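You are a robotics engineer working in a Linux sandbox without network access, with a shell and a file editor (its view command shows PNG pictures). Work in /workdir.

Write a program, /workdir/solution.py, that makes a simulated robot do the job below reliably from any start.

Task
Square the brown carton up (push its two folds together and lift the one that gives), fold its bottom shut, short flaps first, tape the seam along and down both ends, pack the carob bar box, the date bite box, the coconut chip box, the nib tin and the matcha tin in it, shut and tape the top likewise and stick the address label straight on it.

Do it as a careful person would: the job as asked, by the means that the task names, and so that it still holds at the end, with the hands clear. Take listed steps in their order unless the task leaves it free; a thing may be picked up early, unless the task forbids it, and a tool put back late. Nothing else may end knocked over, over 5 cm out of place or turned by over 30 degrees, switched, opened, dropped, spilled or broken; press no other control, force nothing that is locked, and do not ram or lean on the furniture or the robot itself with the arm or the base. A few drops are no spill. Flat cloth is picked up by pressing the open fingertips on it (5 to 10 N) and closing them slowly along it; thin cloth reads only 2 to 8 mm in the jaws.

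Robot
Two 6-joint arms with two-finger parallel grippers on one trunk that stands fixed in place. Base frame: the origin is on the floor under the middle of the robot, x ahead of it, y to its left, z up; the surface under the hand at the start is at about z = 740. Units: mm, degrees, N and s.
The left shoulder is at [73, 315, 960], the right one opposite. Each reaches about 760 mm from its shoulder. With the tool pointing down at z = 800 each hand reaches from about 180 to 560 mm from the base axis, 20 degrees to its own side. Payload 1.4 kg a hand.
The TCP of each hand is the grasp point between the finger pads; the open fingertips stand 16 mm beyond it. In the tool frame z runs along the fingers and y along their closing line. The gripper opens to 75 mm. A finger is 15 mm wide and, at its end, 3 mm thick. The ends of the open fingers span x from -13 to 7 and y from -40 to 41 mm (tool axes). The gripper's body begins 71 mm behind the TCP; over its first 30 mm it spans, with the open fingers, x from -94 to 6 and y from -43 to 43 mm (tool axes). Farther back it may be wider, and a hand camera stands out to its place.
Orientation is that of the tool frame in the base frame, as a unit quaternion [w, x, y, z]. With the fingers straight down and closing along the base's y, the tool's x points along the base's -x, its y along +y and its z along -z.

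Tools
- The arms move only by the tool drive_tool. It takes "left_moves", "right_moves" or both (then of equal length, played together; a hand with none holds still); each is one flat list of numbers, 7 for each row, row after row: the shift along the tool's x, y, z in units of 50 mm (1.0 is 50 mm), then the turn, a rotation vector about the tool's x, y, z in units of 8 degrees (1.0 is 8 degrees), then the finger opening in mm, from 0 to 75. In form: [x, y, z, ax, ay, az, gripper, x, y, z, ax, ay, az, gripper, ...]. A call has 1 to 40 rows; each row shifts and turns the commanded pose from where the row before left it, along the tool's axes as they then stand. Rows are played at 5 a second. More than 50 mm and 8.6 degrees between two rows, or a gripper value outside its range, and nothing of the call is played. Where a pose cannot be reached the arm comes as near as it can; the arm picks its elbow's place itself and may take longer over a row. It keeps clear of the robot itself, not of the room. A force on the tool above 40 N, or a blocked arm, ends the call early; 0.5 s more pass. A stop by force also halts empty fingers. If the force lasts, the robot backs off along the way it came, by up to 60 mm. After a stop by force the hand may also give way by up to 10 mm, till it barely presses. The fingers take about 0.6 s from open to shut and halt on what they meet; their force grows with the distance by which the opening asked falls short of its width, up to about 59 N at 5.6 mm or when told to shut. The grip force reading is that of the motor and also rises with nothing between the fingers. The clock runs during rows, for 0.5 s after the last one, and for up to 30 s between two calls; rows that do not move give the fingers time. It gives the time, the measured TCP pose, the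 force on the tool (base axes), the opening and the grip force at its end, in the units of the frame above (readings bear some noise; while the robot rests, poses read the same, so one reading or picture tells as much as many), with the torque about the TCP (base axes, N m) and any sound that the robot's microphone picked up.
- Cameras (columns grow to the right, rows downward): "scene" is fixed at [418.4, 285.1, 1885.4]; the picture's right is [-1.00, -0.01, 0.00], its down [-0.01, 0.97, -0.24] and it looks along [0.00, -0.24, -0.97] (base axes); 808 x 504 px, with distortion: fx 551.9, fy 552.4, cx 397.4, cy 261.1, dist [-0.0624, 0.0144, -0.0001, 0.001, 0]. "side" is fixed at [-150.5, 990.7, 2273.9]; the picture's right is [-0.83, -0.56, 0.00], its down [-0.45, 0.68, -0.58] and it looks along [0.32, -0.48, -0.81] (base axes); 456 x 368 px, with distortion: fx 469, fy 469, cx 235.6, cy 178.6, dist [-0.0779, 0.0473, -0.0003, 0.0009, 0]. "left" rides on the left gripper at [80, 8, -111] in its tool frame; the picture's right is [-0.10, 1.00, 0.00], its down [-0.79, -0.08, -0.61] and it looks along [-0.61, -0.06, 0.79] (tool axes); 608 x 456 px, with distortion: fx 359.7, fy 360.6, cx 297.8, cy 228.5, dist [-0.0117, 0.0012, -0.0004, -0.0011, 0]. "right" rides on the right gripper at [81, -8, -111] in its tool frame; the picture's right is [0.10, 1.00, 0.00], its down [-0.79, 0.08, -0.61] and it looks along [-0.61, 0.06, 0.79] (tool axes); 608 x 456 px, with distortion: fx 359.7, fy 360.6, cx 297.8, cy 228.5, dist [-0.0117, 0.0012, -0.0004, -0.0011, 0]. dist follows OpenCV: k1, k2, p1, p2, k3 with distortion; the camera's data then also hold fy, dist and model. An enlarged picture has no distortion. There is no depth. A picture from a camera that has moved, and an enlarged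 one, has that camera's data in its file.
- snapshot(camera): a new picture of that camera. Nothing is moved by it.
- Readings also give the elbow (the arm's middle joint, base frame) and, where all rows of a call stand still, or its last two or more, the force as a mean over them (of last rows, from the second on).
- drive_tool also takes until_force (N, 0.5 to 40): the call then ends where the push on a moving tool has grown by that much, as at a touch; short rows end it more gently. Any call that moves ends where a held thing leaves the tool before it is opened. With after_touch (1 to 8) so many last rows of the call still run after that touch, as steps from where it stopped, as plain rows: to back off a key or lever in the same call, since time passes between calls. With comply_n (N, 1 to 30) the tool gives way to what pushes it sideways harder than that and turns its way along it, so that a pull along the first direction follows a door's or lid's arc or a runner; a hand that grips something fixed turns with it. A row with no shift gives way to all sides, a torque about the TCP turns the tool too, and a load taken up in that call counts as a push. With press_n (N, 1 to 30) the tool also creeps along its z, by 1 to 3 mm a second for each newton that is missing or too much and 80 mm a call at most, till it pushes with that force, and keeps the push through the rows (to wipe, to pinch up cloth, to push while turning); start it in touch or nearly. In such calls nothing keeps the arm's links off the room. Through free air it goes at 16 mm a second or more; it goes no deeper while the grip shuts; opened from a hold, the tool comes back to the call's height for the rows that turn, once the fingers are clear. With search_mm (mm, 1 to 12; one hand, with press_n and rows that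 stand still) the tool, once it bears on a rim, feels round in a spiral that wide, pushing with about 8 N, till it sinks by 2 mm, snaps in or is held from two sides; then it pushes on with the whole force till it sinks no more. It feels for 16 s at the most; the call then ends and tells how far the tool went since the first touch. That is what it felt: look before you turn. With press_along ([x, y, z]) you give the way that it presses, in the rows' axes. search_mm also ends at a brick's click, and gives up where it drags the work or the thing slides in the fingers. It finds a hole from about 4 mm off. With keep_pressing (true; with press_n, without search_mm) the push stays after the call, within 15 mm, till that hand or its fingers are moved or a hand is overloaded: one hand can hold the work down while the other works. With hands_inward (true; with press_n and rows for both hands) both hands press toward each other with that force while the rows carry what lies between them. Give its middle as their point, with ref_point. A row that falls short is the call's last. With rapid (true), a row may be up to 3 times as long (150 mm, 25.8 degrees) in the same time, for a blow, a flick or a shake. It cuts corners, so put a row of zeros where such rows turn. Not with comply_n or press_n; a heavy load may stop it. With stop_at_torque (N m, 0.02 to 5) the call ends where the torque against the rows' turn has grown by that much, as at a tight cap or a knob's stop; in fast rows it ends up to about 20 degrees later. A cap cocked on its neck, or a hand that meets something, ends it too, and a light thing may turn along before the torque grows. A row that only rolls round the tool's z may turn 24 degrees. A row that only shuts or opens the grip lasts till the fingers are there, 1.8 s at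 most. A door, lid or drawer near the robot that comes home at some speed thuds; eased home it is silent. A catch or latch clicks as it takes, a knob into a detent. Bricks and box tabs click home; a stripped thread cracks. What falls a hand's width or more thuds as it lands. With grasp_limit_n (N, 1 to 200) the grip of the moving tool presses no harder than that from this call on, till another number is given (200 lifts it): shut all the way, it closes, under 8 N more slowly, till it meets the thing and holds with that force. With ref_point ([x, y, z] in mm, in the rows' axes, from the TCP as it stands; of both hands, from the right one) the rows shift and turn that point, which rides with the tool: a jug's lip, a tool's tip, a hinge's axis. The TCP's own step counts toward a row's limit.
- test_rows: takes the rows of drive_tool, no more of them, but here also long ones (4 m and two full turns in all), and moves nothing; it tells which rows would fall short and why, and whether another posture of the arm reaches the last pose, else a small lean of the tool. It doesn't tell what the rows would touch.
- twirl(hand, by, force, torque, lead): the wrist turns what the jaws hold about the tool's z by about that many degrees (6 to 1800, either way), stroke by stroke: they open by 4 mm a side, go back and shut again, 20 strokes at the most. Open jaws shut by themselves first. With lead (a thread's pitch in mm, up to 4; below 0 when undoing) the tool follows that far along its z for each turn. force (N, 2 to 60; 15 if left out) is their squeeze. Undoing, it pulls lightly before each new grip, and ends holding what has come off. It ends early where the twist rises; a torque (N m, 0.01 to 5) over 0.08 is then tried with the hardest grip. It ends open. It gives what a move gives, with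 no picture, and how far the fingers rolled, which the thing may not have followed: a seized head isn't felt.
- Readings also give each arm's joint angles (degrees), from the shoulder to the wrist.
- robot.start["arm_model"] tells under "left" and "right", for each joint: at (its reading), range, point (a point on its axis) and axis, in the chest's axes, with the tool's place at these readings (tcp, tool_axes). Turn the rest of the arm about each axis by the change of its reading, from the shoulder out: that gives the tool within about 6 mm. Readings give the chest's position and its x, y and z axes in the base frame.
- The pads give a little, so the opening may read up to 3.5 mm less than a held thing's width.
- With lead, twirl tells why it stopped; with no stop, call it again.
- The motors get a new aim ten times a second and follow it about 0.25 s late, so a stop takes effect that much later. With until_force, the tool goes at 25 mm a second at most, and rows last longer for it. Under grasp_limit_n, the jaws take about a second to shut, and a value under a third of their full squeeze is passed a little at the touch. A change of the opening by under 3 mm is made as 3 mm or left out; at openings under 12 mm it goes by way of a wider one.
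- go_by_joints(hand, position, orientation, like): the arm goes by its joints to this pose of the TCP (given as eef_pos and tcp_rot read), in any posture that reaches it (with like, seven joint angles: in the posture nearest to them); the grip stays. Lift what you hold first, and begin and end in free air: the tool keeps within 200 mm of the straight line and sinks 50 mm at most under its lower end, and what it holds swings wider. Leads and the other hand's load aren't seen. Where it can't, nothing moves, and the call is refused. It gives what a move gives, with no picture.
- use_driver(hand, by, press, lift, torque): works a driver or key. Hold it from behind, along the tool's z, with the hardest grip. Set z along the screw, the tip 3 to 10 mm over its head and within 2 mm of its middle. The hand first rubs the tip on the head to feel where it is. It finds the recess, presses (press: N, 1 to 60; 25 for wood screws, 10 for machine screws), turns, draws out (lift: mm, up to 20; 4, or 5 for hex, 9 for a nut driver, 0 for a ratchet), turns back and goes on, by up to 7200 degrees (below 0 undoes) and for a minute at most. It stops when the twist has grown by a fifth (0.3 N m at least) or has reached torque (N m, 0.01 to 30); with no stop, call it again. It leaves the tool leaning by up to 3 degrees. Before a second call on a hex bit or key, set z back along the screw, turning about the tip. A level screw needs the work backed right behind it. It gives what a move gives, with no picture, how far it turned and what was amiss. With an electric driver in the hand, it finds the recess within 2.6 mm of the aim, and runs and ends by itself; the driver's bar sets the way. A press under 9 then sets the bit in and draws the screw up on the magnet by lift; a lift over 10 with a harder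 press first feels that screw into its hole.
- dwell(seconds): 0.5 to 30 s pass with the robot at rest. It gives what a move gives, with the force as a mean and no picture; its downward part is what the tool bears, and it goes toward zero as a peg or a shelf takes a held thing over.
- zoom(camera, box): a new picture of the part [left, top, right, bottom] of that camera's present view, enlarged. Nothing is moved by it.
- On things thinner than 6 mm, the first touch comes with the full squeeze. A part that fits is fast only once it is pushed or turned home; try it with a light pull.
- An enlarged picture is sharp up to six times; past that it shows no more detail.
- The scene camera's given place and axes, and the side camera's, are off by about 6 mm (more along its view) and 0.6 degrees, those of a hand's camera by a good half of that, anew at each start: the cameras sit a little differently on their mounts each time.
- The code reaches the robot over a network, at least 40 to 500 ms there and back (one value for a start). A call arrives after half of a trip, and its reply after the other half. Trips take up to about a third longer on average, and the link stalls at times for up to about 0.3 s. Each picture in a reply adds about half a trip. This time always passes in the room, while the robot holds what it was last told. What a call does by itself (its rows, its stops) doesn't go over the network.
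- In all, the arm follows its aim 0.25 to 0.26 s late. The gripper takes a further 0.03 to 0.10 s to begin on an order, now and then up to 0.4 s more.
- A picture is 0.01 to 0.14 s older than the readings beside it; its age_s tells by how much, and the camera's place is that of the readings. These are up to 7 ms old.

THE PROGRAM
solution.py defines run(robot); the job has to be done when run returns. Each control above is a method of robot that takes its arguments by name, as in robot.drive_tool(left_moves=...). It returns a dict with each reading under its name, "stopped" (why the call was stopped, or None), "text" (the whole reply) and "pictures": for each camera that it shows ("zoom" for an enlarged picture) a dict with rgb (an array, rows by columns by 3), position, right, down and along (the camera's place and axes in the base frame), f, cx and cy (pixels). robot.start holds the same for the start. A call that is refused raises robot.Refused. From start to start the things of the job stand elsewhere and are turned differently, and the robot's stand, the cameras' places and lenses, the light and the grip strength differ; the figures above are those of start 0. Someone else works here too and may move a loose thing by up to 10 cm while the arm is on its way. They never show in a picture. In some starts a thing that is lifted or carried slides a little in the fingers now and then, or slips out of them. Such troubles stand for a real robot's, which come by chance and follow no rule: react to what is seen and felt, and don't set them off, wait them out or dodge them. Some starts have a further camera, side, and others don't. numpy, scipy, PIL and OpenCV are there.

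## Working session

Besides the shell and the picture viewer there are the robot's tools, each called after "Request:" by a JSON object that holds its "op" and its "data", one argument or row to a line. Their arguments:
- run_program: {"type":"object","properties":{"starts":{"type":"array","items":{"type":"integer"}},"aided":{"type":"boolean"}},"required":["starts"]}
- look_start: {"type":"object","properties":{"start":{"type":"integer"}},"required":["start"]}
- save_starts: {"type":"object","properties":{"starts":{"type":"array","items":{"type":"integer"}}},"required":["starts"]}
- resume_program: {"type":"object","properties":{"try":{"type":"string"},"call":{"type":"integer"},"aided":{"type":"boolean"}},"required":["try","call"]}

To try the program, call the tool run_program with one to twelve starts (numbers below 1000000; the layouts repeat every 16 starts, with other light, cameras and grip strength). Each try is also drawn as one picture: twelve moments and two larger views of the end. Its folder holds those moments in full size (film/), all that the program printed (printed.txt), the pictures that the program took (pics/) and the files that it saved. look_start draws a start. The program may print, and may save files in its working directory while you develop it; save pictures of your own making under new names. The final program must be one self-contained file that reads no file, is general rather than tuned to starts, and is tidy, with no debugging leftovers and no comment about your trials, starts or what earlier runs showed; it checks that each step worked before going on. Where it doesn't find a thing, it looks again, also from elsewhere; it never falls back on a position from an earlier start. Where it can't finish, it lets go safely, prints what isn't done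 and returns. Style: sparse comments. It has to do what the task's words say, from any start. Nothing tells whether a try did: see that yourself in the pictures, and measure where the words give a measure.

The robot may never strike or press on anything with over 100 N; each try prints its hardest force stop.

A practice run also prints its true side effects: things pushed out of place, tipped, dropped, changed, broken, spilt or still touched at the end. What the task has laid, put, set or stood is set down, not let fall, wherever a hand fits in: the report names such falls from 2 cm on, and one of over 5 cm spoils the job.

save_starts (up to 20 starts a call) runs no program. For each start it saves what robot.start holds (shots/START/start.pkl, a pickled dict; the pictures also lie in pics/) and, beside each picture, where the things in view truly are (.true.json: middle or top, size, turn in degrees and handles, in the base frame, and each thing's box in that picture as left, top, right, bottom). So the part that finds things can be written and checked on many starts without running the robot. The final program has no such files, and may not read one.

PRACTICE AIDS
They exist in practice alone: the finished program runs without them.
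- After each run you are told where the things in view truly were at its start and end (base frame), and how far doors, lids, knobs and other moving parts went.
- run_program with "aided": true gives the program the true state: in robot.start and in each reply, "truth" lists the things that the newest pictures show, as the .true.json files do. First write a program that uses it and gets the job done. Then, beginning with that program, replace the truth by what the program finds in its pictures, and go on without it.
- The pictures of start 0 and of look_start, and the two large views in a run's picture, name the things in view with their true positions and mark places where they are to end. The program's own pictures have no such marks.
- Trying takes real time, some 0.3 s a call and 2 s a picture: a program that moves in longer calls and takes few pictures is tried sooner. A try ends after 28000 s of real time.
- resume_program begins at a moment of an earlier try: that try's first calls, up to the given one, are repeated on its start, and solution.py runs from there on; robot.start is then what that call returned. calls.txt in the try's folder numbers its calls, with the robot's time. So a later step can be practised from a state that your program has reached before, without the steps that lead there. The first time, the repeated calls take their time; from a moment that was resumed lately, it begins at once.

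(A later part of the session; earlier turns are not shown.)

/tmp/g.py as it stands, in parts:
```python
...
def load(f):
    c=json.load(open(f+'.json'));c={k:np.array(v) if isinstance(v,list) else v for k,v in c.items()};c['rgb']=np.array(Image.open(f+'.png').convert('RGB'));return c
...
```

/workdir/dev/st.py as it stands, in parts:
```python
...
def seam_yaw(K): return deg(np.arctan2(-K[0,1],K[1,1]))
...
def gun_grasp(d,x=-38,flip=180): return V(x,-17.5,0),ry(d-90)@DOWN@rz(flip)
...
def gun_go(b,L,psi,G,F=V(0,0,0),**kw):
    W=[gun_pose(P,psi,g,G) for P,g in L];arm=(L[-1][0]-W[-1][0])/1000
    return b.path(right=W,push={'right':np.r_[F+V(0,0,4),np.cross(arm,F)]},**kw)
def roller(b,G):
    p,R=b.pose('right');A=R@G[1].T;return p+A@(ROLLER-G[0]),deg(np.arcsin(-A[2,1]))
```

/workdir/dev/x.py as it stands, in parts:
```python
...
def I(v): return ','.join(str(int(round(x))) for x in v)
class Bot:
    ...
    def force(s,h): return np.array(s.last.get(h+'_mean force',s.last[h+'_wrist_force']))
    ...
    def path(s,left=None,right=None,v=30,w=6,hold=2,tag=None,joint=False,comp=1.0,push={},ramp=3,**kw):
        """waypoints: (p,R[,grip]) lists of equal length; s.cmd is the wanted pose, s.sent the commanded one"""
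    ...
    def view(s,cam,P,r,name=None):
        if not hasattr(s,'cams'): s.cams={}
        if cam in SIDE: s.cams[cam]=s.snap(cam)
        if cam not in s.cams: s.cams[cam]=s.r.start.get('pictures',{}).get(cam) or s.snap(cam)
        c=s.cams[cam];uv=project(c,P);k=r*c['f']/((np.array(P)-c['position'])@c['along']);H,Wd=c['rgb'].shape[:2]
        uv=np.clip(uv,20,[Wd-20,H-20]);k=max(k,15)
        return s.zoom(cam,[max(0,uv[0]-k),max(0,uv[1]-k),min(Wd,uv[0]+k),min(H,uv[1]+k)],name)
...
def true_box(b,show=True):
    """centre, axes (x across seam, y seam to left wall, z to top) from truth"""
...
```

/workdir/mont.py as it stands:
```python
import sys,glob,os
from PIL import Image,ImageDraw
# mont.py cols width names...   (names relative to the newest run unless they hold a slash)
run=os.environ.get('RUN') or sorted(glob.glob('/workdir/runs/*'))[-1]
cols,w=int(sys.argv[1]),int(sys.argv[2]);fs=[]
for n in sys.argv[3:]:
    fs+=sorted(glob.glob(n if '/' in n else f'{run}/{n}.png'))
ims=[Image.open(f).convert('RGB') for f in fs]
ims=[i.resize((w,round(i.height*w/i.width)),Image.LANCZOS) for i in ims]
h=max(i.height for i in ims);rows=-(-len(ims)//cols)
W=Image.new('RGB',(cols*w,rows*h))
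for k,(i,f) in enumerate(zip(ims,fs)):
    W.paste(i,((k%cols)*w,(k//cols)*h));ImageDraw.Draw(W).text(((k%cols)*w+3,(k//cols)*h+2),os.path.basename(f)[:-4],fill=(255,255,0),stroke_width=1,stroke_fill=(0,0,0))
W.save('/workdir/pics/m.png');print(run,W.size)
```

Request:
{"op": "resume_program", "data": {
  "try": "049_start9",
  "call": 154,
  "aided": true
}}

```text
start 9: the program ran to its end; ended at 265 s after 36 calls; force stops 0; side effects: tape gun is still touched; picture: runs/050_start9/film.png
truly, at the start (base frame, mm): brown carton middle [396.0, -24.0, 742.0], turned -99.0 degrees; carob bar box middle [319.0, 270.0, 764.0], turned -92.0 degrees; brown carton inside top [352.0, -18.0, 818.0], turned -99.0 degrees; date bite box middle [399.0, 267.0, 766.0], turned -92.0 degrees; coconut chip box middle [474.0, 265.0, 766.0], turned -92.0 degrees; nib tin middle [547.0, 308.0, 767.0], turned -92.0 degrees; matcha tin middle [544.0, 218.0, 767.0], turned -92.0 degrees; address label middle [749.0, -386.0, 815.0], turned -64.0 degrees; brown carton front bottom flap middle [308.0, -11.0, 742.0], turned to 0.0 degrees (shut 90.0, open 0.0); brown carton left bottom flap middle [317.0, 23.0, 748.0], turned to 0.0 degrees (shut 90.0, open 0.0); brown carton back bottom flap middle [285.0, -159.0, 751.0], turned to 0.0 degrees (shut 90.0, open 0.0); brown carton left wall middle [401.0, 10.0, 748.0], turned to 2.0 degrees (shut 90.0, open 0.0); brown carton back wall middle [373.0, -172.0, 751.0], turned to 178.0 degrees (shut 90.0, open 0.0); brown carton front top flap middle [484.0, -38.0, 742.0], turned to 0.0 degrees (shut 90.0, open 0.0); brown carton left top flap middle [485.0, -3.0, 748.0], turned to 0.0 degrees (shut 90.0, open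 0.0); brown carton back top flap middle [461.0, -186.0, 751.0], turned to 0.0 degrees (shut 90.0, open 0.0)
truly, at the end (base frame, mm): brown carton middle [315.0, -6.0, 854.0], turned 11.0 degrees; carob bar box middle [319.0, 270.0, 764.0], turned -92.0 degrees; brown carton inside top [382.0, 53.0, 851.0], turned 11.0 degrees; date bite box middle [399.0, 267.0, 766.0], turned -92.0 degrees; coconut chip box middle [474.0, 265.0, 766.0], turned -92.0 degrees; nib tin middle [547.0, 308.0, 767.0], turned -92.0 degrees; matcha tin middle [544.0, 218.0, 767.0], turned -92.0 degrees; address label middle [749.0, -386.0, 815.0], turned -64.0 degrees; red tape gun middle [343.0, 163.0, 1004.0], turned -71.0 degrees; brown carton right bottom flap middle [386.0, 56.0, 927.0], turned to 90.4 degrees (shut 90.0, open 0.0); brown carton right wall middle [395.0, 10.0, 965.0], turned to 87.7 degrees (shut 90.0, open 0.0); brown carton front bottom flap middle [343.0, 51.0, 852.0], turned to 90.3 degrees (shut 90.0, open 0.0); brown carton back bottom flap middle [419.0, 66.0, 855.0], turned to 90.3 degrees (shut 90.0, open 0.0); brown carton back wall middle [466.0, 24.0, 853.0], turned to 92.3 degrees (shut 90.0, open 0.0); brown carton right top flap middle [412.0, -73.0, 965.0], turned to 0.0 degrees (shut 90.0, open 0.0); brown carton left bottom flap middle [377.0, 54.0, 780.0], turned to 90.0 degrees (shut 90.0, open 0.0)
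truly, parts that move: brown carton front bottom flap turns from 90 (shut) to 0 (open) degrees: 0 at the start, 0 to 90.3 on the way, 90.3 at the end; brown carton left bottom flap turns from 90 (shut) to 0 (open) degrees: 0 at the start, 0 to 90 on the way, 90 at the end; brown carton back bottom flap turns from 90 (shut) to 0 (open) degrees: 0 at the start, 0 to 90.3 on the way, 90.3 at the end; brown carton left wall turns from 90 (shut) to 0 (open) degrees: 2 at the start, 2 to 87.7 on the way, 87.7 at the end; brown carton back wall turns from 90 (shut) to 0 (open) degrees: 178 at the start, 92.3 to 178 on the way, 92.3 at the end; brown carton front top flap turns from 90 (shut) to 0 (open) degrees: 0 at the start, 0 to 0.1 on the way, 0.1 at the end; brown carton left top flap turns from 90 (shut) to 0 (open) degrees: 0 at the start, 0 to 1.3 on the way, 1.3 at the end; brown carton back top flap turns from 90 (shut) to 0 (open) degrees: 0 at the start, -0.7 to 0 on the way, -0.7 at the end
resumed at 154 err 0.8
    box 393,-34,866 seam 14 roll 0 top [   0    1 -100] n 7 bb90 fb90 lb90 lt1 lw88
[top] #161 | r 384,5,1114 e4,3,2 r3 F-2,-6,-3 w22 ## heard: rip, rip
    roller 9,49,932 -8
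[top] #162 | r 343,166,1074 e3,1,4 r3 F-1,-9,0 w22 ## heard: rip, rip
    roller 5,98,928 -47
    box 395,-33,866 seam 14 roll 0 top [  -1    0 -100] n 7 bb90 fb90 lb90 lt1 lw88
[edge] #167 | r 332,212,1044 e6,-9,11 r3 F-1,-12,-1 w22 ## heard: rip
    roller 0,114,927 -61
    box 395,-33,866 seam 14 roll 0 top [  -1    0 -100] n 7 bb90 fb90 lb90 lt1 lw88
[d1] #172 | r 332,208,1036 e5,-12,17 r5 F0,4,4 w22
    roller -3,103,927 -64
    box 395,-33,866 seam 14 roll 0 top [  -1    0 -100] n 7 bb90 fb90 lb90 lt1 lw88
[d2] #175 | r 331,202,1019 e4,-17,41 r9 F0,1,9 w22 ## heard: rip
    roller -8,90,923 -69
    box 395,-33,866 seam 14 roll 0 top [  -1    0 -100] n 7 bb90 fb90 lb90 lt1 lw88
[c1] #179 | r 338,162,1059 e3,-23,48 r9 F0,8,8 w22 ## heard: rip
    roller -8,80,924 -53
    box 396,-33,865 seam 14 roll 1 top [  -1    1 -100] n 8 bb90 fb90 lb90 rb92 lt1 lw88
[c2] #182 | r 350,115,1092 e5,-30,60 r9 F0,5,11 w22
    roller 2,79,926 -35
    box 398,-32,865 seam 15 roll 1 top [  -1    1 -100] n 8 bb90 fb90 lb90 rb92 lt1 lw88
[off] #186 | r 332,194,1033 e-2,5,1 r4 F-2,-11,-5 w22 ## heard: rip, snap
    roller 3,186,858 -26
    box 391,8,854 seam 121 roll -88 top [ 20 -98   1] n 8 bb90 fb90 lb90 rb90 rt0 rw88
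```

```bash
cd /workdir; python3 mont.py 3 450 a0 a1 a2 a3 a4 a5
```

```text
/workdir/runs/050_start9 (1350, 736)
```

View /workdir/pics/m.png

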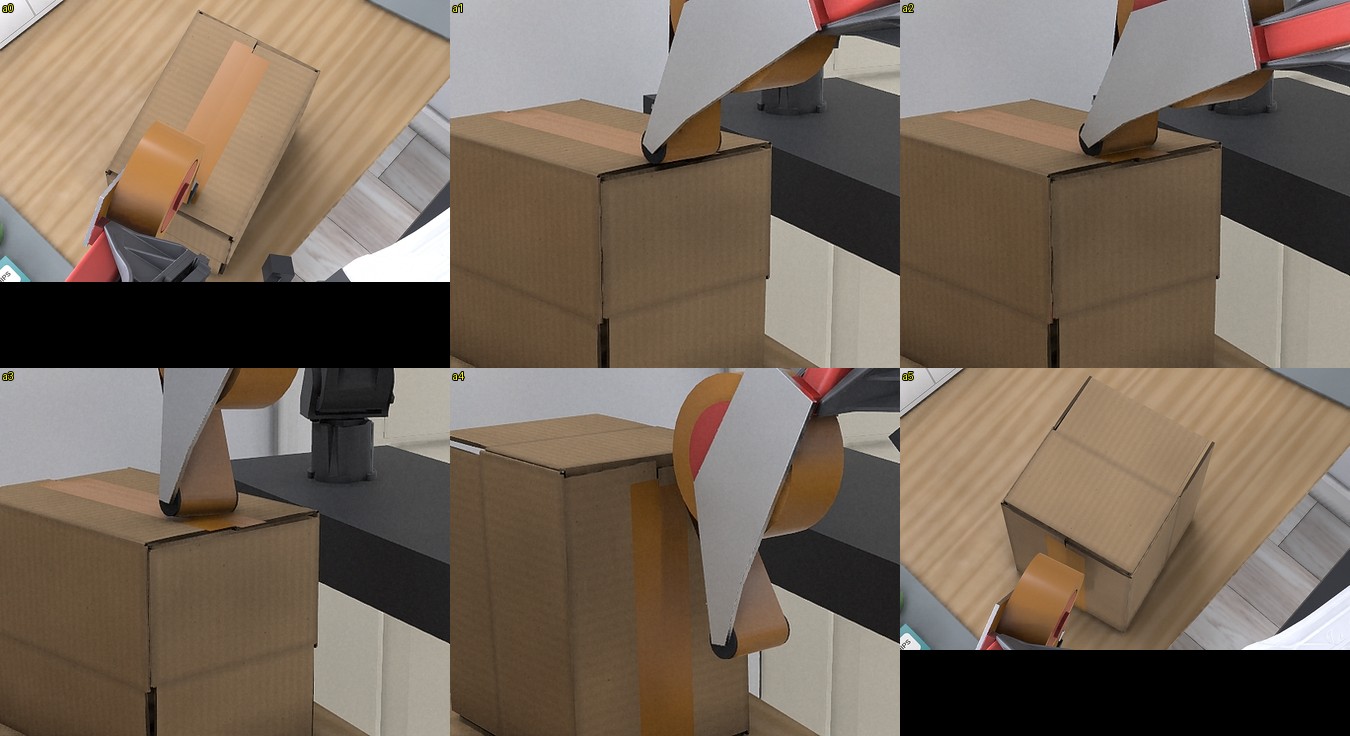

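```bash
cd /workdir; cat > solution.py <<'EOF'
import sys;sys.path.insert(0,'/workdir/dev')
from st import *
def run(robot):
    b=Bot(robot);c,K=V(395,-33,865),rz(14);C=K;psi=104;G=gun_grasp(80,-38);t=C[:,1]
    P=lambda y,z:V(c[0],c[1],z)+t*y
    def go(L,F,tag,name=None,**kw):
        gun_go(b,L,psi,G,F,**kw);p,g=roller(b,G);o=tag+' roller '+I(C.T@(p-V(c[0],c[1],0)))+f' g{g:.0f} F'+I(C.T@b.force('right'))+' '+''.join(re.findall('heard: (.*)',b.last['text']))
        cc,K=true_box(b,False);print(o,'| box',I(C.T@(cc-c)),round(seam_yaw(K)),round(deg(np.arcsin(K[2,1]))))
        if name:b.view('side',P(80,890),130,name)
    go([(P(112,930),-55)],-3*UP,'e0',v=3)
    go([(P(124,927),-58)],-2*UP,'e1',v=3,name='a0')
    go([(P(132,918),-60)],-1*UP,'e2',v=3)
    go([(P(132,905),-60)],0*t,'d0',v=3,name='a1')
    go([(P(130,885),-60)],0*t,'d1',v=3)
    go([(P(128,860),-60)],0*t,'d2',v=4,name='a2')
    go([(P(128,860),-45)],0*t,'c1',v=4,w=3)
    go([(P(132,860),-30)],0*t,'c2',v=4,w=3,name='a3')
    go([(P(136,850),-20)],0*t,'c3',v=4,w=3,name='a4')
    go([(P(160,850),-20)],0*t,'off',v=5,name='a5')
EOF
```

```text
(no output)
```

Request:
{"op": "resume_program", "data": {
  "try": "050_start9",
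  "call": 162,
  "aided": true
}}

```text
start 9: the program ran to its end; ended at 271 s after 37 calls; force stops 0; side effects: tape gun is still touched; picture: runs/051_start9/film.png
truly, at the start (base frame, mm): brown carton middle [396.0, -24.0, 742.0], turned -99.0 degrees; carob bar box middle [319.0, 270.0, 764.0], turned -92.0 degrees; brown carton inside top [352.0, -18.0, 818.0], turned -99.0 degrees; date bite box middle [399.0, 267.0, 766.0], turned -92.0 degrees; coconut chip box middle [474.0, 265.0, 766.0], turned -92.0 degrees; nib tin middle [547.0, 308.0, 767.0], turned -92.0 degrees; matcha tin middle [544.0, 218.0, 767.0], turned -92.0 degrees; address label middle [749.0, -386.0, 815.0], turned -64.0 degrees; brown carton front bottom flap middle [308.0, -11.0, 742.0], turned to 0.0 degrees (shut 90.0, open 0.0); brown carton left bottom flap middle [317.0, 23.0, 748.0], turned to 0.0 degrees (shut 90.0, open 0.0); brown carton back bottom flap middle [285.0, -159.0, 751.0], turned to 0.0 degrees (shut 90.0, open 0.0); brown carton left wall middle [401.0, 10.0, 748.0], turned to 2.0 degrees (shut 90.0, open 0.0); brown carton back wall middle [373.0, -172.0, 751.0], turned to 178.0 degrees (shut 90.0, open 0.0); brown carton front top flap middle [484.0, -38.0, 742.0], turned to 0.0 degrees (shut 90.0, open 0.0); brown carton left top flap middle [485.0, -3.0, 748.0], turned to 0.0 degrees (shut 90.0, open 0.0); brown carton back top flap middle [461.0, -186.0, 751.0], turned to 0.0 degrees (shut 90.0, open 0.0)
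truly, at the end (base frame, mm): brown carton middle [326.0, -67.0, 866.0], turned -74.0 degrees; carob bar box middle [319.0, 270.0, 764.0], turned -92.0 degrees; brown carton inside top [400.0, -46.0, 911.0], turned -74.0 degrees; date bite box middle [399.0, 267.0, 766.0], turned -92.0 degrees; coconut chip box middle [474.0, 265.0, 766.0], turned -92.0 degrees; nib tin middle [547.0, 308.0, 767.0], turned -92.0 degrees; matcha tin middle [544.0, 218.0, 767.0], turned -92.0 degrees; address label middle [749.0, -386.0, 815.0], turned -64.0 degrees; red tape gun middle [361.0, 126.0, 997.0], turned -69.0 degrees; brown carton left bottom flap middle [379.0, 22.0, 913.0], turned to 90.0 degrees (shut 90.0, open 0.0); brown carton left wall middle [370.0, 59.0, 866.0], turned to 87.7 degrees (shut 90.0, open 0.0); brown carton front bottom flap middle [363.0, -56.0, 917.0], turned to 90.3 degrees (shut 90.0, open 0.0); brown carton back bottom flap middle [439.0, -41.0, 917.0], turned to 90.2 degrees (shut 90.0, open 0.0); brown carton left top flap middle [370.0, 58.0, 782.0], turned to 1.3 degrees (shut 90.0, open 0.0); brown carton back wall middle [475.0, -30.0, 866.0], turned to 92.3 degrees (shut 90.0, open 0.0); brown carton right bottom flap middle [422.0, -119.0, 912.0], turned to 91.9 degrees (shut 90.0, open 0.0)
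truly, parts that move: brown carton front bottom flap turns from 90 (shut) to 0 (open) degrees: 0 at the start, 0 to 90.3 on the way, 90.3 at the end; brown carton left bottom flap turns from 90 (shut) to 0 (open) degrees: 0 at the start, 0 to 90 on the way, 90 at the end; brown carton back bottom flap turns from 90 (shut) to 0 (open) degrees: 0 at the start, 0 to 90.2 on the way, 90.2 at the end; brown carton left wall turns from 90 (shut) to 0 (open) degrees: 2 at the start, 2 to 87.7 on the way, 87.7 at the end; brown carton back wall turns from 90 (shut) to 0 (open) degrees: 178 at the start, 92.3 to 178 on the way, 92.3 at the end; brown carton front top flap turns from 90 (shut) to 0 (open) degrees: 0 at the start, 0 to 0 on the way, 0 at the end; brown carton left top flap turns from 90 (shut) to 0 (open) degrees: 0 at the start, 0 to 1.3 on the way, 1.3 at the end; brown carton back top flap turns from 90 (shut) to 0 (open) degrees: 0 at the start, 0 to 0 on the way, 0 at the end
resumed at 162 err 0.4
e0 roller 3,128,910 g-51 F-4,-9,-5 rip | box 0,-3,1 14 0
e1 roller 7,144,906 g-52 F-5,-13,-6  | box 0,-3,1 14 0
e2 roller 6,148,902 g-55 F-5,-14,-5  | box 0,-3,1 14 0
d0 roller 6,147,898 g-55 F0,1,-1  | box 0,-3,1 14 0
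d1 roller 5,145,877 g-55 F0,1,-1  | box 0,-3,1 14 0
d2 roller 4,140,853 g-55 F0,1,-1  | box 0,-3,1 14 0
c1 roller 6,145,854 g-41 F4,10,-5  | box 0,-3,1 14 0
c2 roller 7,149,859 g-26 F4,8,-4  | box 1,-3,0 15 1
c3 roller 4,152,851 g-17 F4,8,-3  | box 1,-16,0 15 1
off roller 4,172,850 g-17 F-4,-9,-5 snap | box 1,-16,0 15 1
```

```bash
cd /workdir; python3 mont.py 3 400 a0 a1 a2 a3 a4 a5
```

```text
/workdir/runs/051_start9 (1200, 654)
```

View /workdir/pics/m.png

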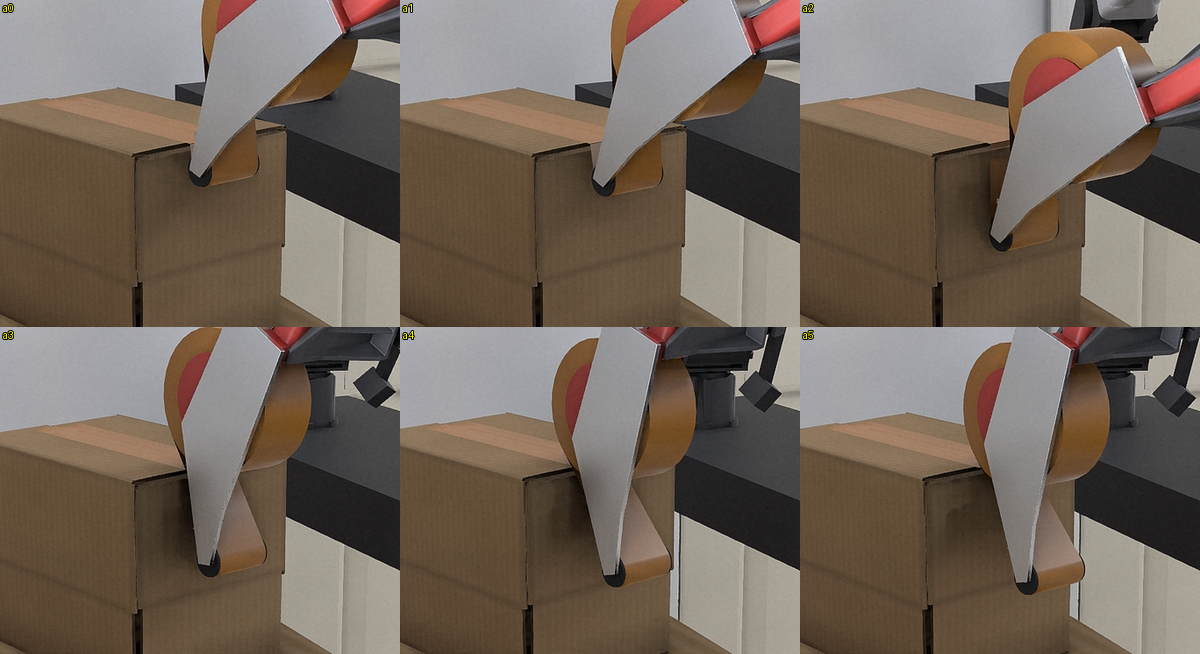

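```bash
cd /workdir; cat >> dev/st.py <<'EOF'
def gun_runner(b,c,yaw,G,cam='side',spot=(80,890)):
    C=rz(yaw);t=C[:,1];P=lambda y,z:V(c[0],c[1],z)+t*y
    def go(L,F,tag,name=None,**kw):
        gun_go(b,[(P(y,z),g) for y,z,g in L],yaw+90,G,F[0]*t+F[1]*UP,**kw);p,g=roller(b,G);o=f'{tag} #{b.calls} roller '+I(C.T@(p-V(c[0],c[1],0)))+f' g{g:.0f} F'+I(C.T@b.force('right'))+' '+''.join(re.findall('heard: (.*)',b.last['text']))
        cc,K=true_box(b,False);print(o,'| box',I(C.T@(cc-c)),round(seam_yaw(K)),round(deg(np.arcsin(K[2,1]))))
        if name:b.view(cam,P(*spot),130,name)
    return go
EOF
cat > solution.py <<'EOF'
import sys;sys.path.insert(0,'/workdir/dev')
from st import *
def run(robot):
    b=Bot(robot);go=gun_runner(b,V(395,-33,865),14,gun_grasp(80,-38))
    go([(112,930,-55)],(0,-3),'e0',v=3)
    go([(120,905,-60)],(-1.5,0),'d0',v=3)
    go([(118,885,-60)],(-1.5,0),'d1',v=3,name='a0')
    go([(110,865,-60)],(-1.5,0),'d2',v=3)
    go([(95,840,-60)],(-1.5,0),'d3',v=3,name='a1')
    go([(140,840,-60)],(0,0),'o',v=4,name='a2')
    go([(140,840,-40)],(0,0),'c1',v=4,w=3)
    go([(160,840,-40)],(0,0),'c2',v=4,w=3,name='a3')
    go([(180,840,-25)],(0,0),'c3',v=4,w=3,name='a4')
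    go([(220,840,-25)],(0,0),'off',v=5,name='a5')
EOF
```

```text
(no output)
```

Request:
{"op": "resume_program", "data": {
  "try": "050_start9",
  "call": 162,
  "aided": true
}}

```text
start 9: the program ran to its end; ended at 275 s after 37 calls; force stops 0; side effects: tape gun is still touched; picture: runs/052_start9/film.png
truly, at the start (base frame, mm): brown carton middle [396.0, -24.0, 742.0], turned -99.0 degrees; carob bar box middle [319.0, 270.0, 764.0], turned -92.0 degrees; brown carton inside top [352.0, -18.0, 818.0], turned -99.0 degrees; date bite box middle [399.0, 267.0, 766.0], turned -92.0 degrees; coconut chip box middle [474.0, 265.0, 766.0], turned -92.0 degrees; nib tin middle [547.0, 308.0, 767.0], turned -92.0 degrees; matcha tin middle [544.0, 218.0, 767.0], turned -92.0 degrees; address label middle [749.0, -386.0, 815.0], turned -64.0 degrees; brown carton front bottom flap middle [308.0, -11.0, 742.0], turned to 0.0 degrees (shut 90.0, open 0.0); brown carton left bottom flap middle [317.0, 23.0, 748.0], turned to 0.0 degrees (shut 90.0, open 0.0); brown carton back bottom flap middle [285.0, -159.0, 751.0], turned to 0.0 degrees (shut 90.0, open 0.0); brown carton left wall middle [401.0, 10.0, 748.0], turned to 2.0 degrees (shut 90.0, open 0.0); brown carton back wall middle [373.0, -172.0, 751.0], turned to 178.0 degrees (shut 90.0, open 0.0); brown carton front top flap middle [484.0, -38.0, 742.0], turned to 0.0 degrees (shut 90.0, open 0.0); brown carton left top flap middle [485.0, -3.0, 748.0], turned to 0.0 degrees (shut 90.0, open 0.0); brown carton back top flap middle [461.0, -186.0, 751.0], turned to 0.0 degrees (shut 90.0, open 0.0)
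truly, at the end (base frame, mm): brown carton middle [328.0, -82.0, 866.0], turned -74.0 degrees; carob bar box middle [319.0, 270.0, 764.0], turned -92.0 degrees; brown carton inside top [401.0, -61.0, 911.0], turned -74.0 degrees; date bite box middle [399.0, 267.0, 766.0], turned -92.0 degrees; coconut chip box middle [474.0, 265.0, 766.0], turned -92.0 degrees; nib tin middle [547.0, 308.0, 767.0], turned -92.0 degrees; matcha tin middle [544.0, 218.0, 767.0], turned -92.0 degrees; address label middle [749.0, -386.0, 815.0], turned -64.0 degrees; red tape gun middle [343.0, 199.0, 985.0], turned -70.0 degrees; brown carton left wall middle [371.0, 44.0, 866.0], turned to 87.7 degrees (shut 90.0, open 0.0); brown carton left bottom flap middle [381.0, 7.0, 913.0], turned to 90.0 degrees (shut 90.0, open 0.0); snack board middle [429.0, 266.0, 744.0], turned -92.0 degrees; brown carton left top flap middle [372.0, 43.0, 782.0], turned to 1.3 degrees (shut 90.0, open 0.0); brown carton front bottom flap middle [364.0, -71.0, 917.0], turned to 90.3 degrees (shut 90.0, open 0.0); brown carton back bottom flap middle [440.0, -55.0, 917.0], turned to 90.2 degrees (shut 90.0, open 0.0); brown carton back wall middle [477.0, -45.0, 866.0], turned to 92.3 degrees (shut 90.0, open 0.0)
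truly, parts that move: brown carton front bottom flap turns from 90 (shut) to 0 (open) degrees: 0 at the start, 0 to 90.3 on the way, 90.3 at the end; brown carton left bottom flap turns from 90 (shut) to 0 (open) degrees: 0 at the start, 0 to 90 on the way, 90 at the end; brown carton back bottom flap turns from 90 (shut) to 0 (open) degrees: 0 at the start, 0 to 90.2 on the way, 90.2 at the end; brown carton left wall turns from 90 (shut) to 0 (open) degrees: 2 at the start, 2 to 87.7 on the way, 87.7 at the end; brown carton back wall turns from 90 (shut) to 0 (open) degrees: 178 at the start, 92.3 to 178 on the way, 92.3 at the end; brown carton front top flap turns from 90 (shut) to 0 (open) degrees: 0 at the start, 0 to 0 on the way, 0 at the end; brown carton left top flap turns from 90 (shut) to 0 (open) degrees: 0 at the start, 0 to 1.3 on the way, 1.3 at the end; brown carton back top flap turns from 90 (shut) to 0 (open) degrees: 0 at the start, 0 to 0.8 on the way, 0.8 at the end
resumed at 162 err 0.4
e0 #163 roller 4,130,909 g-50 F-4,-10,-4 rip | box 0,-1,1 14 0
d0 #166 roller 4,121,901 g-57 F-5,-12,-5  | box 0,-10,1 14 0
d1 #169 roller 3,119,884 g-57 F0,1,-1  | box -1,-11,1 14 0
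d2 #174 roller 3,112,864 g-58 F4,10,-5  | box -1,-17,1 15 0
d3 #177 roller 1,98,833 g-57 F4,10,-6  | box -1,-31,1 15 0
o #181 roller 4,154,832 g-55 F-5,-13,-3 snap | box -1,-31,1 15 0
c1 #185 roller 5,156,836 g-36 F3,9,-5  | box -1,-31,1 15 0
c2 #188 roller 5,177,835 g-36 F-4,-11,-5  | box -1,-31,1 15 0
c3 #192 roller 5,197,840 g-22 F4,9,-4  | box -1,-31,1 15 0
off #196 roller 4,234,839 g-22 F-5,-12,-6  | box -1,-31,1 15 0
```

```bash
cd /workdir; python3 mont.py 3 400 a0 a1 a2 a3 a4 a5
```

```text
/workdir/runs/052_start9 (1200, 654)
```

View /workdir/pics/m.png

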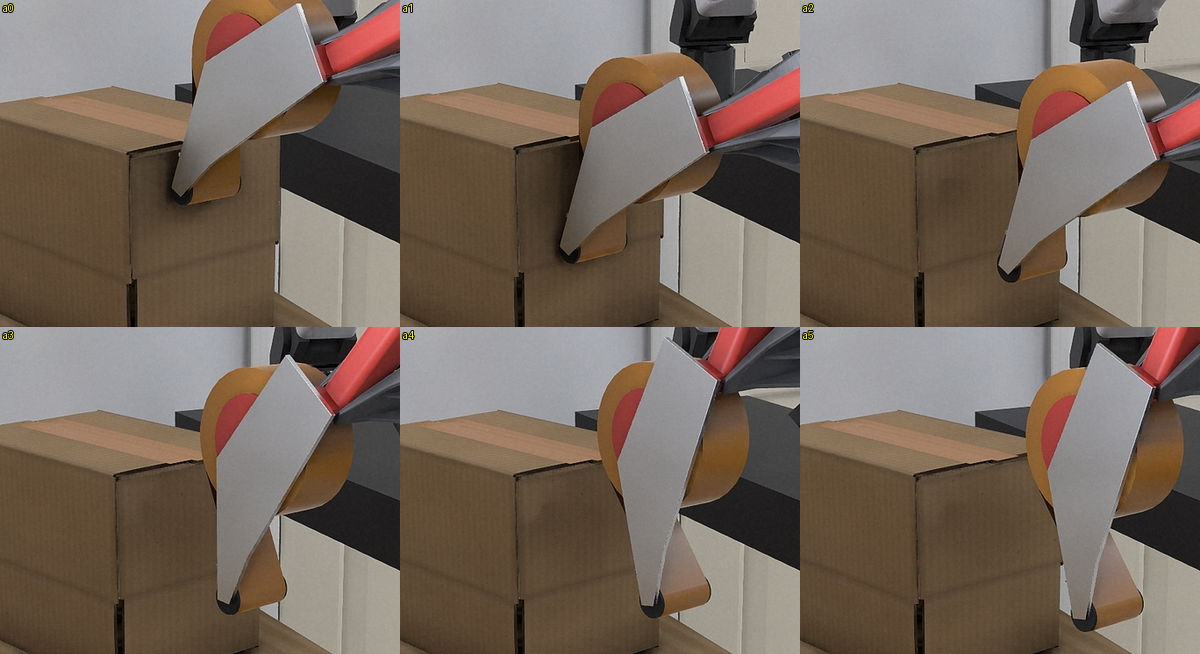

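```bash
cd /workdir; cat > solution.py <<'EOF'
import sys;sys.path.insert(0,'/workdir/dev')
from st import *
def run(robot):
    b=Bot(robot);go=gun_runner(b,V(394,-36,865),15,gun_grasp(80,-38),'scene',(-80,900))
    go([(-130,835,35)],(0,0),'near',v=8)
    for F in(2,3,4,5,6,7):
        go([(-120,835+(F-1)*10,35)],(F,0),f'F{F}',v=3,ramp=2)
    go([(-120,918,35)],(7,0),'up',v=3)
    go([(-115,928,35),(-105,933,35)],(3,-1),'edge',v=3,ramp=5)
    go([(-95,932,30)],(1,-5),'down',v=3,name='a0')
    go([(-40,932,0)],(0,-5),'top',v=6,name='a1')
EOF
```

```text
(no output)
```

Request:
{"op": "resume_program", "data": {
  "try": "048_start9",
  "call": 143,
  "aided": true
}}

```text
start 9: the program ran to its end; ended at 233 s after 36 calls; force stops 0; side effects: parcel back bottom is still touched; parcel front bottom is still touched; tape gun is still touched; picture: runs/053_start9/film.png
truly, at the start (base frame, mm): brown carton middle [396.0, -24.0, 742.0], turned -99.0 degrees; carob bar box middle [319.0, 270.0, 764.0], turned -92.0 degrees; brown carton inside top [352.0, -18.0, 818.0], turned -99.0 degrees; date bite box middle [399.0, 267.0, 766.0], turned -92.0 degrees; coconut chip box middle [474.0, 265.0, 766.0], turned -92.0 degrees; nib tin middle [547.0, 308.0, 767.0], turned -92.0 degrees; matcha tin middle [544.0, 218.0, 767.0], turned -92.0 degrees; address label middle [749.0, -386.0, 815.0], turned -64.0 degrees; brown carton front bottom flap middle [308.0, -11.0, 742.0], turned to 0.0 degrees (shut 90.0, open 0.0); brown carton left bottom flap middle [317.0, 23.0, 748.0], turned to 0.0 degrees (shut 90.0, open 0.0); brown carton back bottom flap middle [285.0, -159.0, 751.0], turned to 0.0 degrees (shut 90.0, open 0.0);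 brown carton left wall middle [401.0, 10.0, 748.0], turned to 2.0 degrees (shut 90.0, open 0.0); brown carton back wall middle [373.0, -172.0, 751.0], turned to 178.0 degrees (shut 90.0, open 0.0); brown carton front top flap middle [484.0, -38.0, 742.0], turned to 0.0 degrees (shut 90.0, open 0.0); brown carton left top flap middle [485.0, -3.0, 748.0], turned to 0.0 degrees (shut 90.0, open 0.0); brown carton back top flap middle [461.0, -186.0, 751.0], turned to 0.0 degrees (shut 90.0, open 0.0)
truly, at the end (base frame, mm): brown carton middle [313.0, -48.0, 866.0], turned -75.0 degrees; carob bar box middle [319.0, 270.0, 764.0], turned -92.0 degrees; brown carton inside top [387.0, -28.0, 911.0], turned -75.0 degrees; date bite box middle [399.0, 267.0, 766.0], turned -92.0 degrees; coconut chip box middle [474.0, 265.0, 766.0], turned -92.0 degrees; nib tin middle [547.0, 308.0, 767.0], turned -92.0 degrees; matcha tin middle [544.0, 218.0, 767.0], turned -92.0 degrees; address label middle [749.0, -386.0, 815.0], turned -64.0 degrees; brown carton left bottom flap middle [367.0, 40.0, 913.0], turned to 90.1 degrees (shut 90.0, open 0.0); red tape gun middle [422.0, -122.0, 1072.0], turned 7.0 degrees; brown carton back bottom flap middle [426.0, -24.0, 917.0], turned to 90.3 degrees (shut 90.0, open 0.0); brown carton front bottom flap middle [350.0, -38.0, 917.0], turned to 90.3 degrees (shut 90.0, open 0.0); brown carton left wall middle [359.0, 77.0, 866.0], turned to 87.8 degrees (shut 90.0, open 0.0); brown carton back wall middle [463.0, -14.0, 866.0], turned to 92.2 degrees (shut 90.0, open 0.0); brown carton right bottom flap middle [408.0, -102.0, 912.0], turned to 91.9 degrees (shut 90.0, open 0.0); brown carton left top flap middle [359.0, 76.0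, 781.0], turned to 1.3 degrees (shut 90.0, open 0.0)
truly, parts that move: brown carton front bottom flap turns from 90 (shut) to 0 (open) degrees: 0 at the start, 0 to 90.3 on the way, 90.3 at the end; brown carton left bottom flap turns from 90 (shut) to 0 (open) degrees: 0 at the start, 0 to 90.1 on the way, 90.1 at the end; brown carton back bottom flap turns from 90 (shut) to 0 (open) degrees: 0 at the start, 0 to 90.3 on the way, 90.3 at the end; brown carton left wall turns from 90 (shut) to 0 (open) degrees: 2 at the start, 2 to 87.8 on the way, 87.8 at the end; brown carton back wall turns from 90 (shut) to 0 (open) degrees: 178 at the start, 92.2 to 178 on the way, 92.2 at the end; brown carton front top flap turns from 90 (shut) to 0 (open) degrees: 0 at the start, 0 to 0 on the way, 0 at the end; brown carton left top flap turns from 90 (shut) to 0 (open) degrees: 0 at the start, 0 to 1.3 on the way, 1.3 at the end; brown carton back top flap turns from 90 (shut) to 0 (open) degrees: 0 at the start, 0 to 0 on the way, 0 at the end
resumed at 143 err 0.6
near #144 roller -1,-130,833 g35 F0,-1,0  | box 1,-1,0 14 1
F2 #147 roller 1,-121,846 g35 F4,-6,-7  | box 0,0,0 14 0
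F3 #150 roller 0,-119,855 g35 F-1,-4,-9  | box -1,1,0 14 0
F4 #153 roller 0,-118,862 g35 F-1,-4,-9  | box -2,2,0 14 1
F5 #156 roller 0,-116,874 g36 F0,-4,-10  | box -3,3,0 14 0
F6 #159 roller 0,-115,881 g36 F0,-5,-9 rip | box -3,4,0 14 0
F7 #162 roller 0,-113,893 g36 F-1,-6,-9 rip | box -4,5,0 14 0
up #165 roller -1,-113,916 g36 F0,-5,-9 rip | box -4,5,0 14 0
edge #168 roller -13,-82,934 g39 F0,-1,-9 rip | box -5,7,0 14 0
down #171 roller -1,-86,933 g31 F-1,-1,-4  | box -5,7,0 14 0
top #176 roller 8,-33,933 g2 F-3,-2,-4 rip, rip, rip | box -5,7,0 14 0
```

View /workdir/pics/top.png

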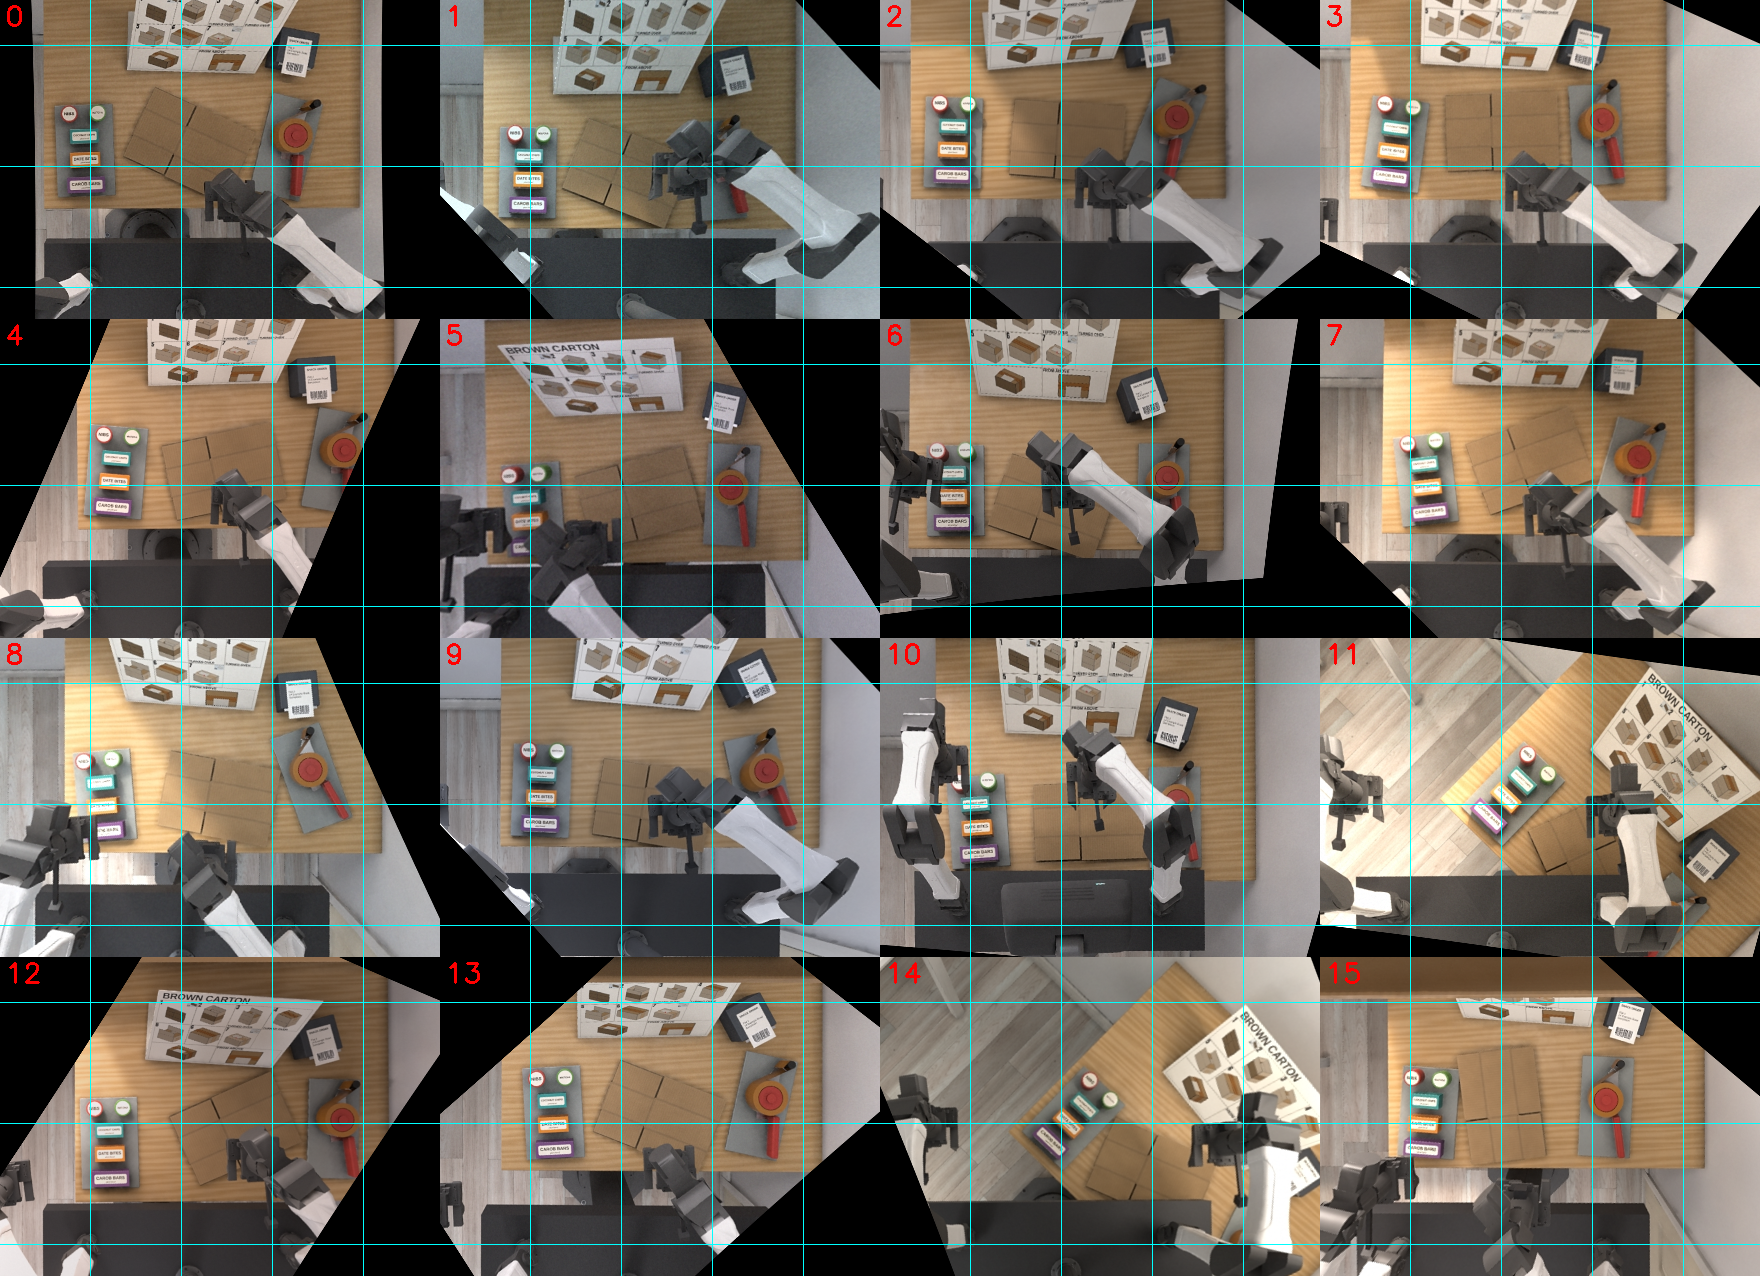

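```bash
cd /workdir; cat top.py; python3 - <<'EOF'
import pickle,sys
sys.path.insert(0,'dev')
from core import *
for s in range(16):
    d=pickle.load(open(f'shots/{s}/start.pkl','rb'));P=d['pictures']
    print(s,*[(k,np.round(P[k]['position']).astype(int).tolist(),P[k]['rgb'].shape[:2],round(P[k]['f'])) for k in('scene','side')])
EOF
```

```text
import pickle,numpy as np,cv2,sys
def proj(c,P):
    d=P-np.array(c['position']);z=d@np.array(c['along']);x=d@np.array(c['right'])/z;y=d@np.array(c['down'])/z
    if 'dist' in c:
        k1,k2,p1,p2,k3=c['dist'];r=x*x+y*y;g=1+k1*r+k2*r*r+k3*r**3
        x,y=x*g+2*p1*x*y+p2*(r+2*x*x),y*g+p1*(r+2*y*y)+2*p2*x*y
    return np.stack([c['cx']+c['f']*x,c['cy']+c.get('fy',c['f'])*y],-1)
def top(c,z,x0,x1,y0,y1,s):
    X,Y=np.meshgrid(np.arange(x1,x0,-s),np.arange(y1,y0,-s),indexing='ij')
    uv=proj(c,np.stack([X,Y,X*0+z],-1)).astype(np.float32)
    return cv2.remap(c['rgb'],uv[...,0],uv[...,1],cv2.INTER_LINEAR)
if __name__=='__main__':
    ims=[]
    for i in range(16):
        s=pickle.load(open(f'shots/{i}/start.pkl','rb'))
        im=top(s['pictures']['scene'],745,-100,950,-850,600,3.3)
        for x in range(0,900,200): cv2.line(im,(0,int((950-x)/3.3)),(im.shape[1],int((950-x)/3.3)),(0,255,255),1) if x in(0,400,800) else 0
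        for y in (-600,-300,0,300): cv2.line(im,(int((600-y)/3.3),0),(int((600-y)/3.3),1000),(0,255,255),1)
        cv2.putText(im,str(i),(5,25),0,0.9,(255,0,0),2)
        ims.append(im)
    W=np.vstack([np.hstack(ims[k*4:k*4+4]) for k in range(4)])
    cv2.imwrite('pics/top.png',W[...,::-1])
0 ('scene', [418, 285, 1885], (504, 808), 552) ('side', [-150, 991, 2274], (368, 456), 469)
1 ('scene', [137, 363, 1811], (504, 808), 519) ('side', [-104, 830, 1287], (368, 456), 469)
2 ('scene', [259, 322, 1839], (504, 808), 513) ('side', [1044, 866, 1286], (368, 456), 339)
3 ('scene', [278, 254, 1841], (504, 808), 502) ('side', [-137, 794, 1117], (368, 456), 469)
4 ('scene', [488, 118, 1890], (504, 808), 640) ('side', [-118, 797, 1119], (368, 456), 469)
5 ('scene', [565, -267, 1741], (504, 808), 406) ('side', [19, 767, 1194], (368, 456), 460)
6 ('scene', [108, 24, 1756], (504, 808), 580) ('side', [-16, 773, 1204], (368, 456), 465)
7 ('scene', [292, 214, 1840], (504, 808), 463) ('side', [302, 955, 1143], (368, 456), 469)
8 ('scene', [524, -91, 1816], (504, 808), 410) ('side', [-49, 662, 1166], (368, 456), 469)
9 ('scene', [193, 286, 1841], (504, 808), 489) ('side', [817, 963, 1155], (368, 456), 379)
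10 ('scene', [-45, 23, 2082], (504, 808), 649) ('side', [881, 615, 1245], (368, 456), 386)
11 ('scene', [122, -94, 1878], (504, 808), 607) ('side', [879, 922, 1335], (368, 456), 469)
12 ('scene', [507, 223, 1858], (504, 808), 617) ('side', [20, 1242, 1174], (368, 456), 469)
13 ('scene', [670, 166, 1855], (504, 808), 645) ('side', [111, 901, 1054], (368, 456), 469)
14 ('scene', [249, 93, 1885], (504, 808), 429) ('side', [846, 527, 1303], (368, 456), 400)
15 ('scene', [689, -168, 1793], (504, 808), 420) ('side', [111, 1088, 1336], (368, 456), 469)
```

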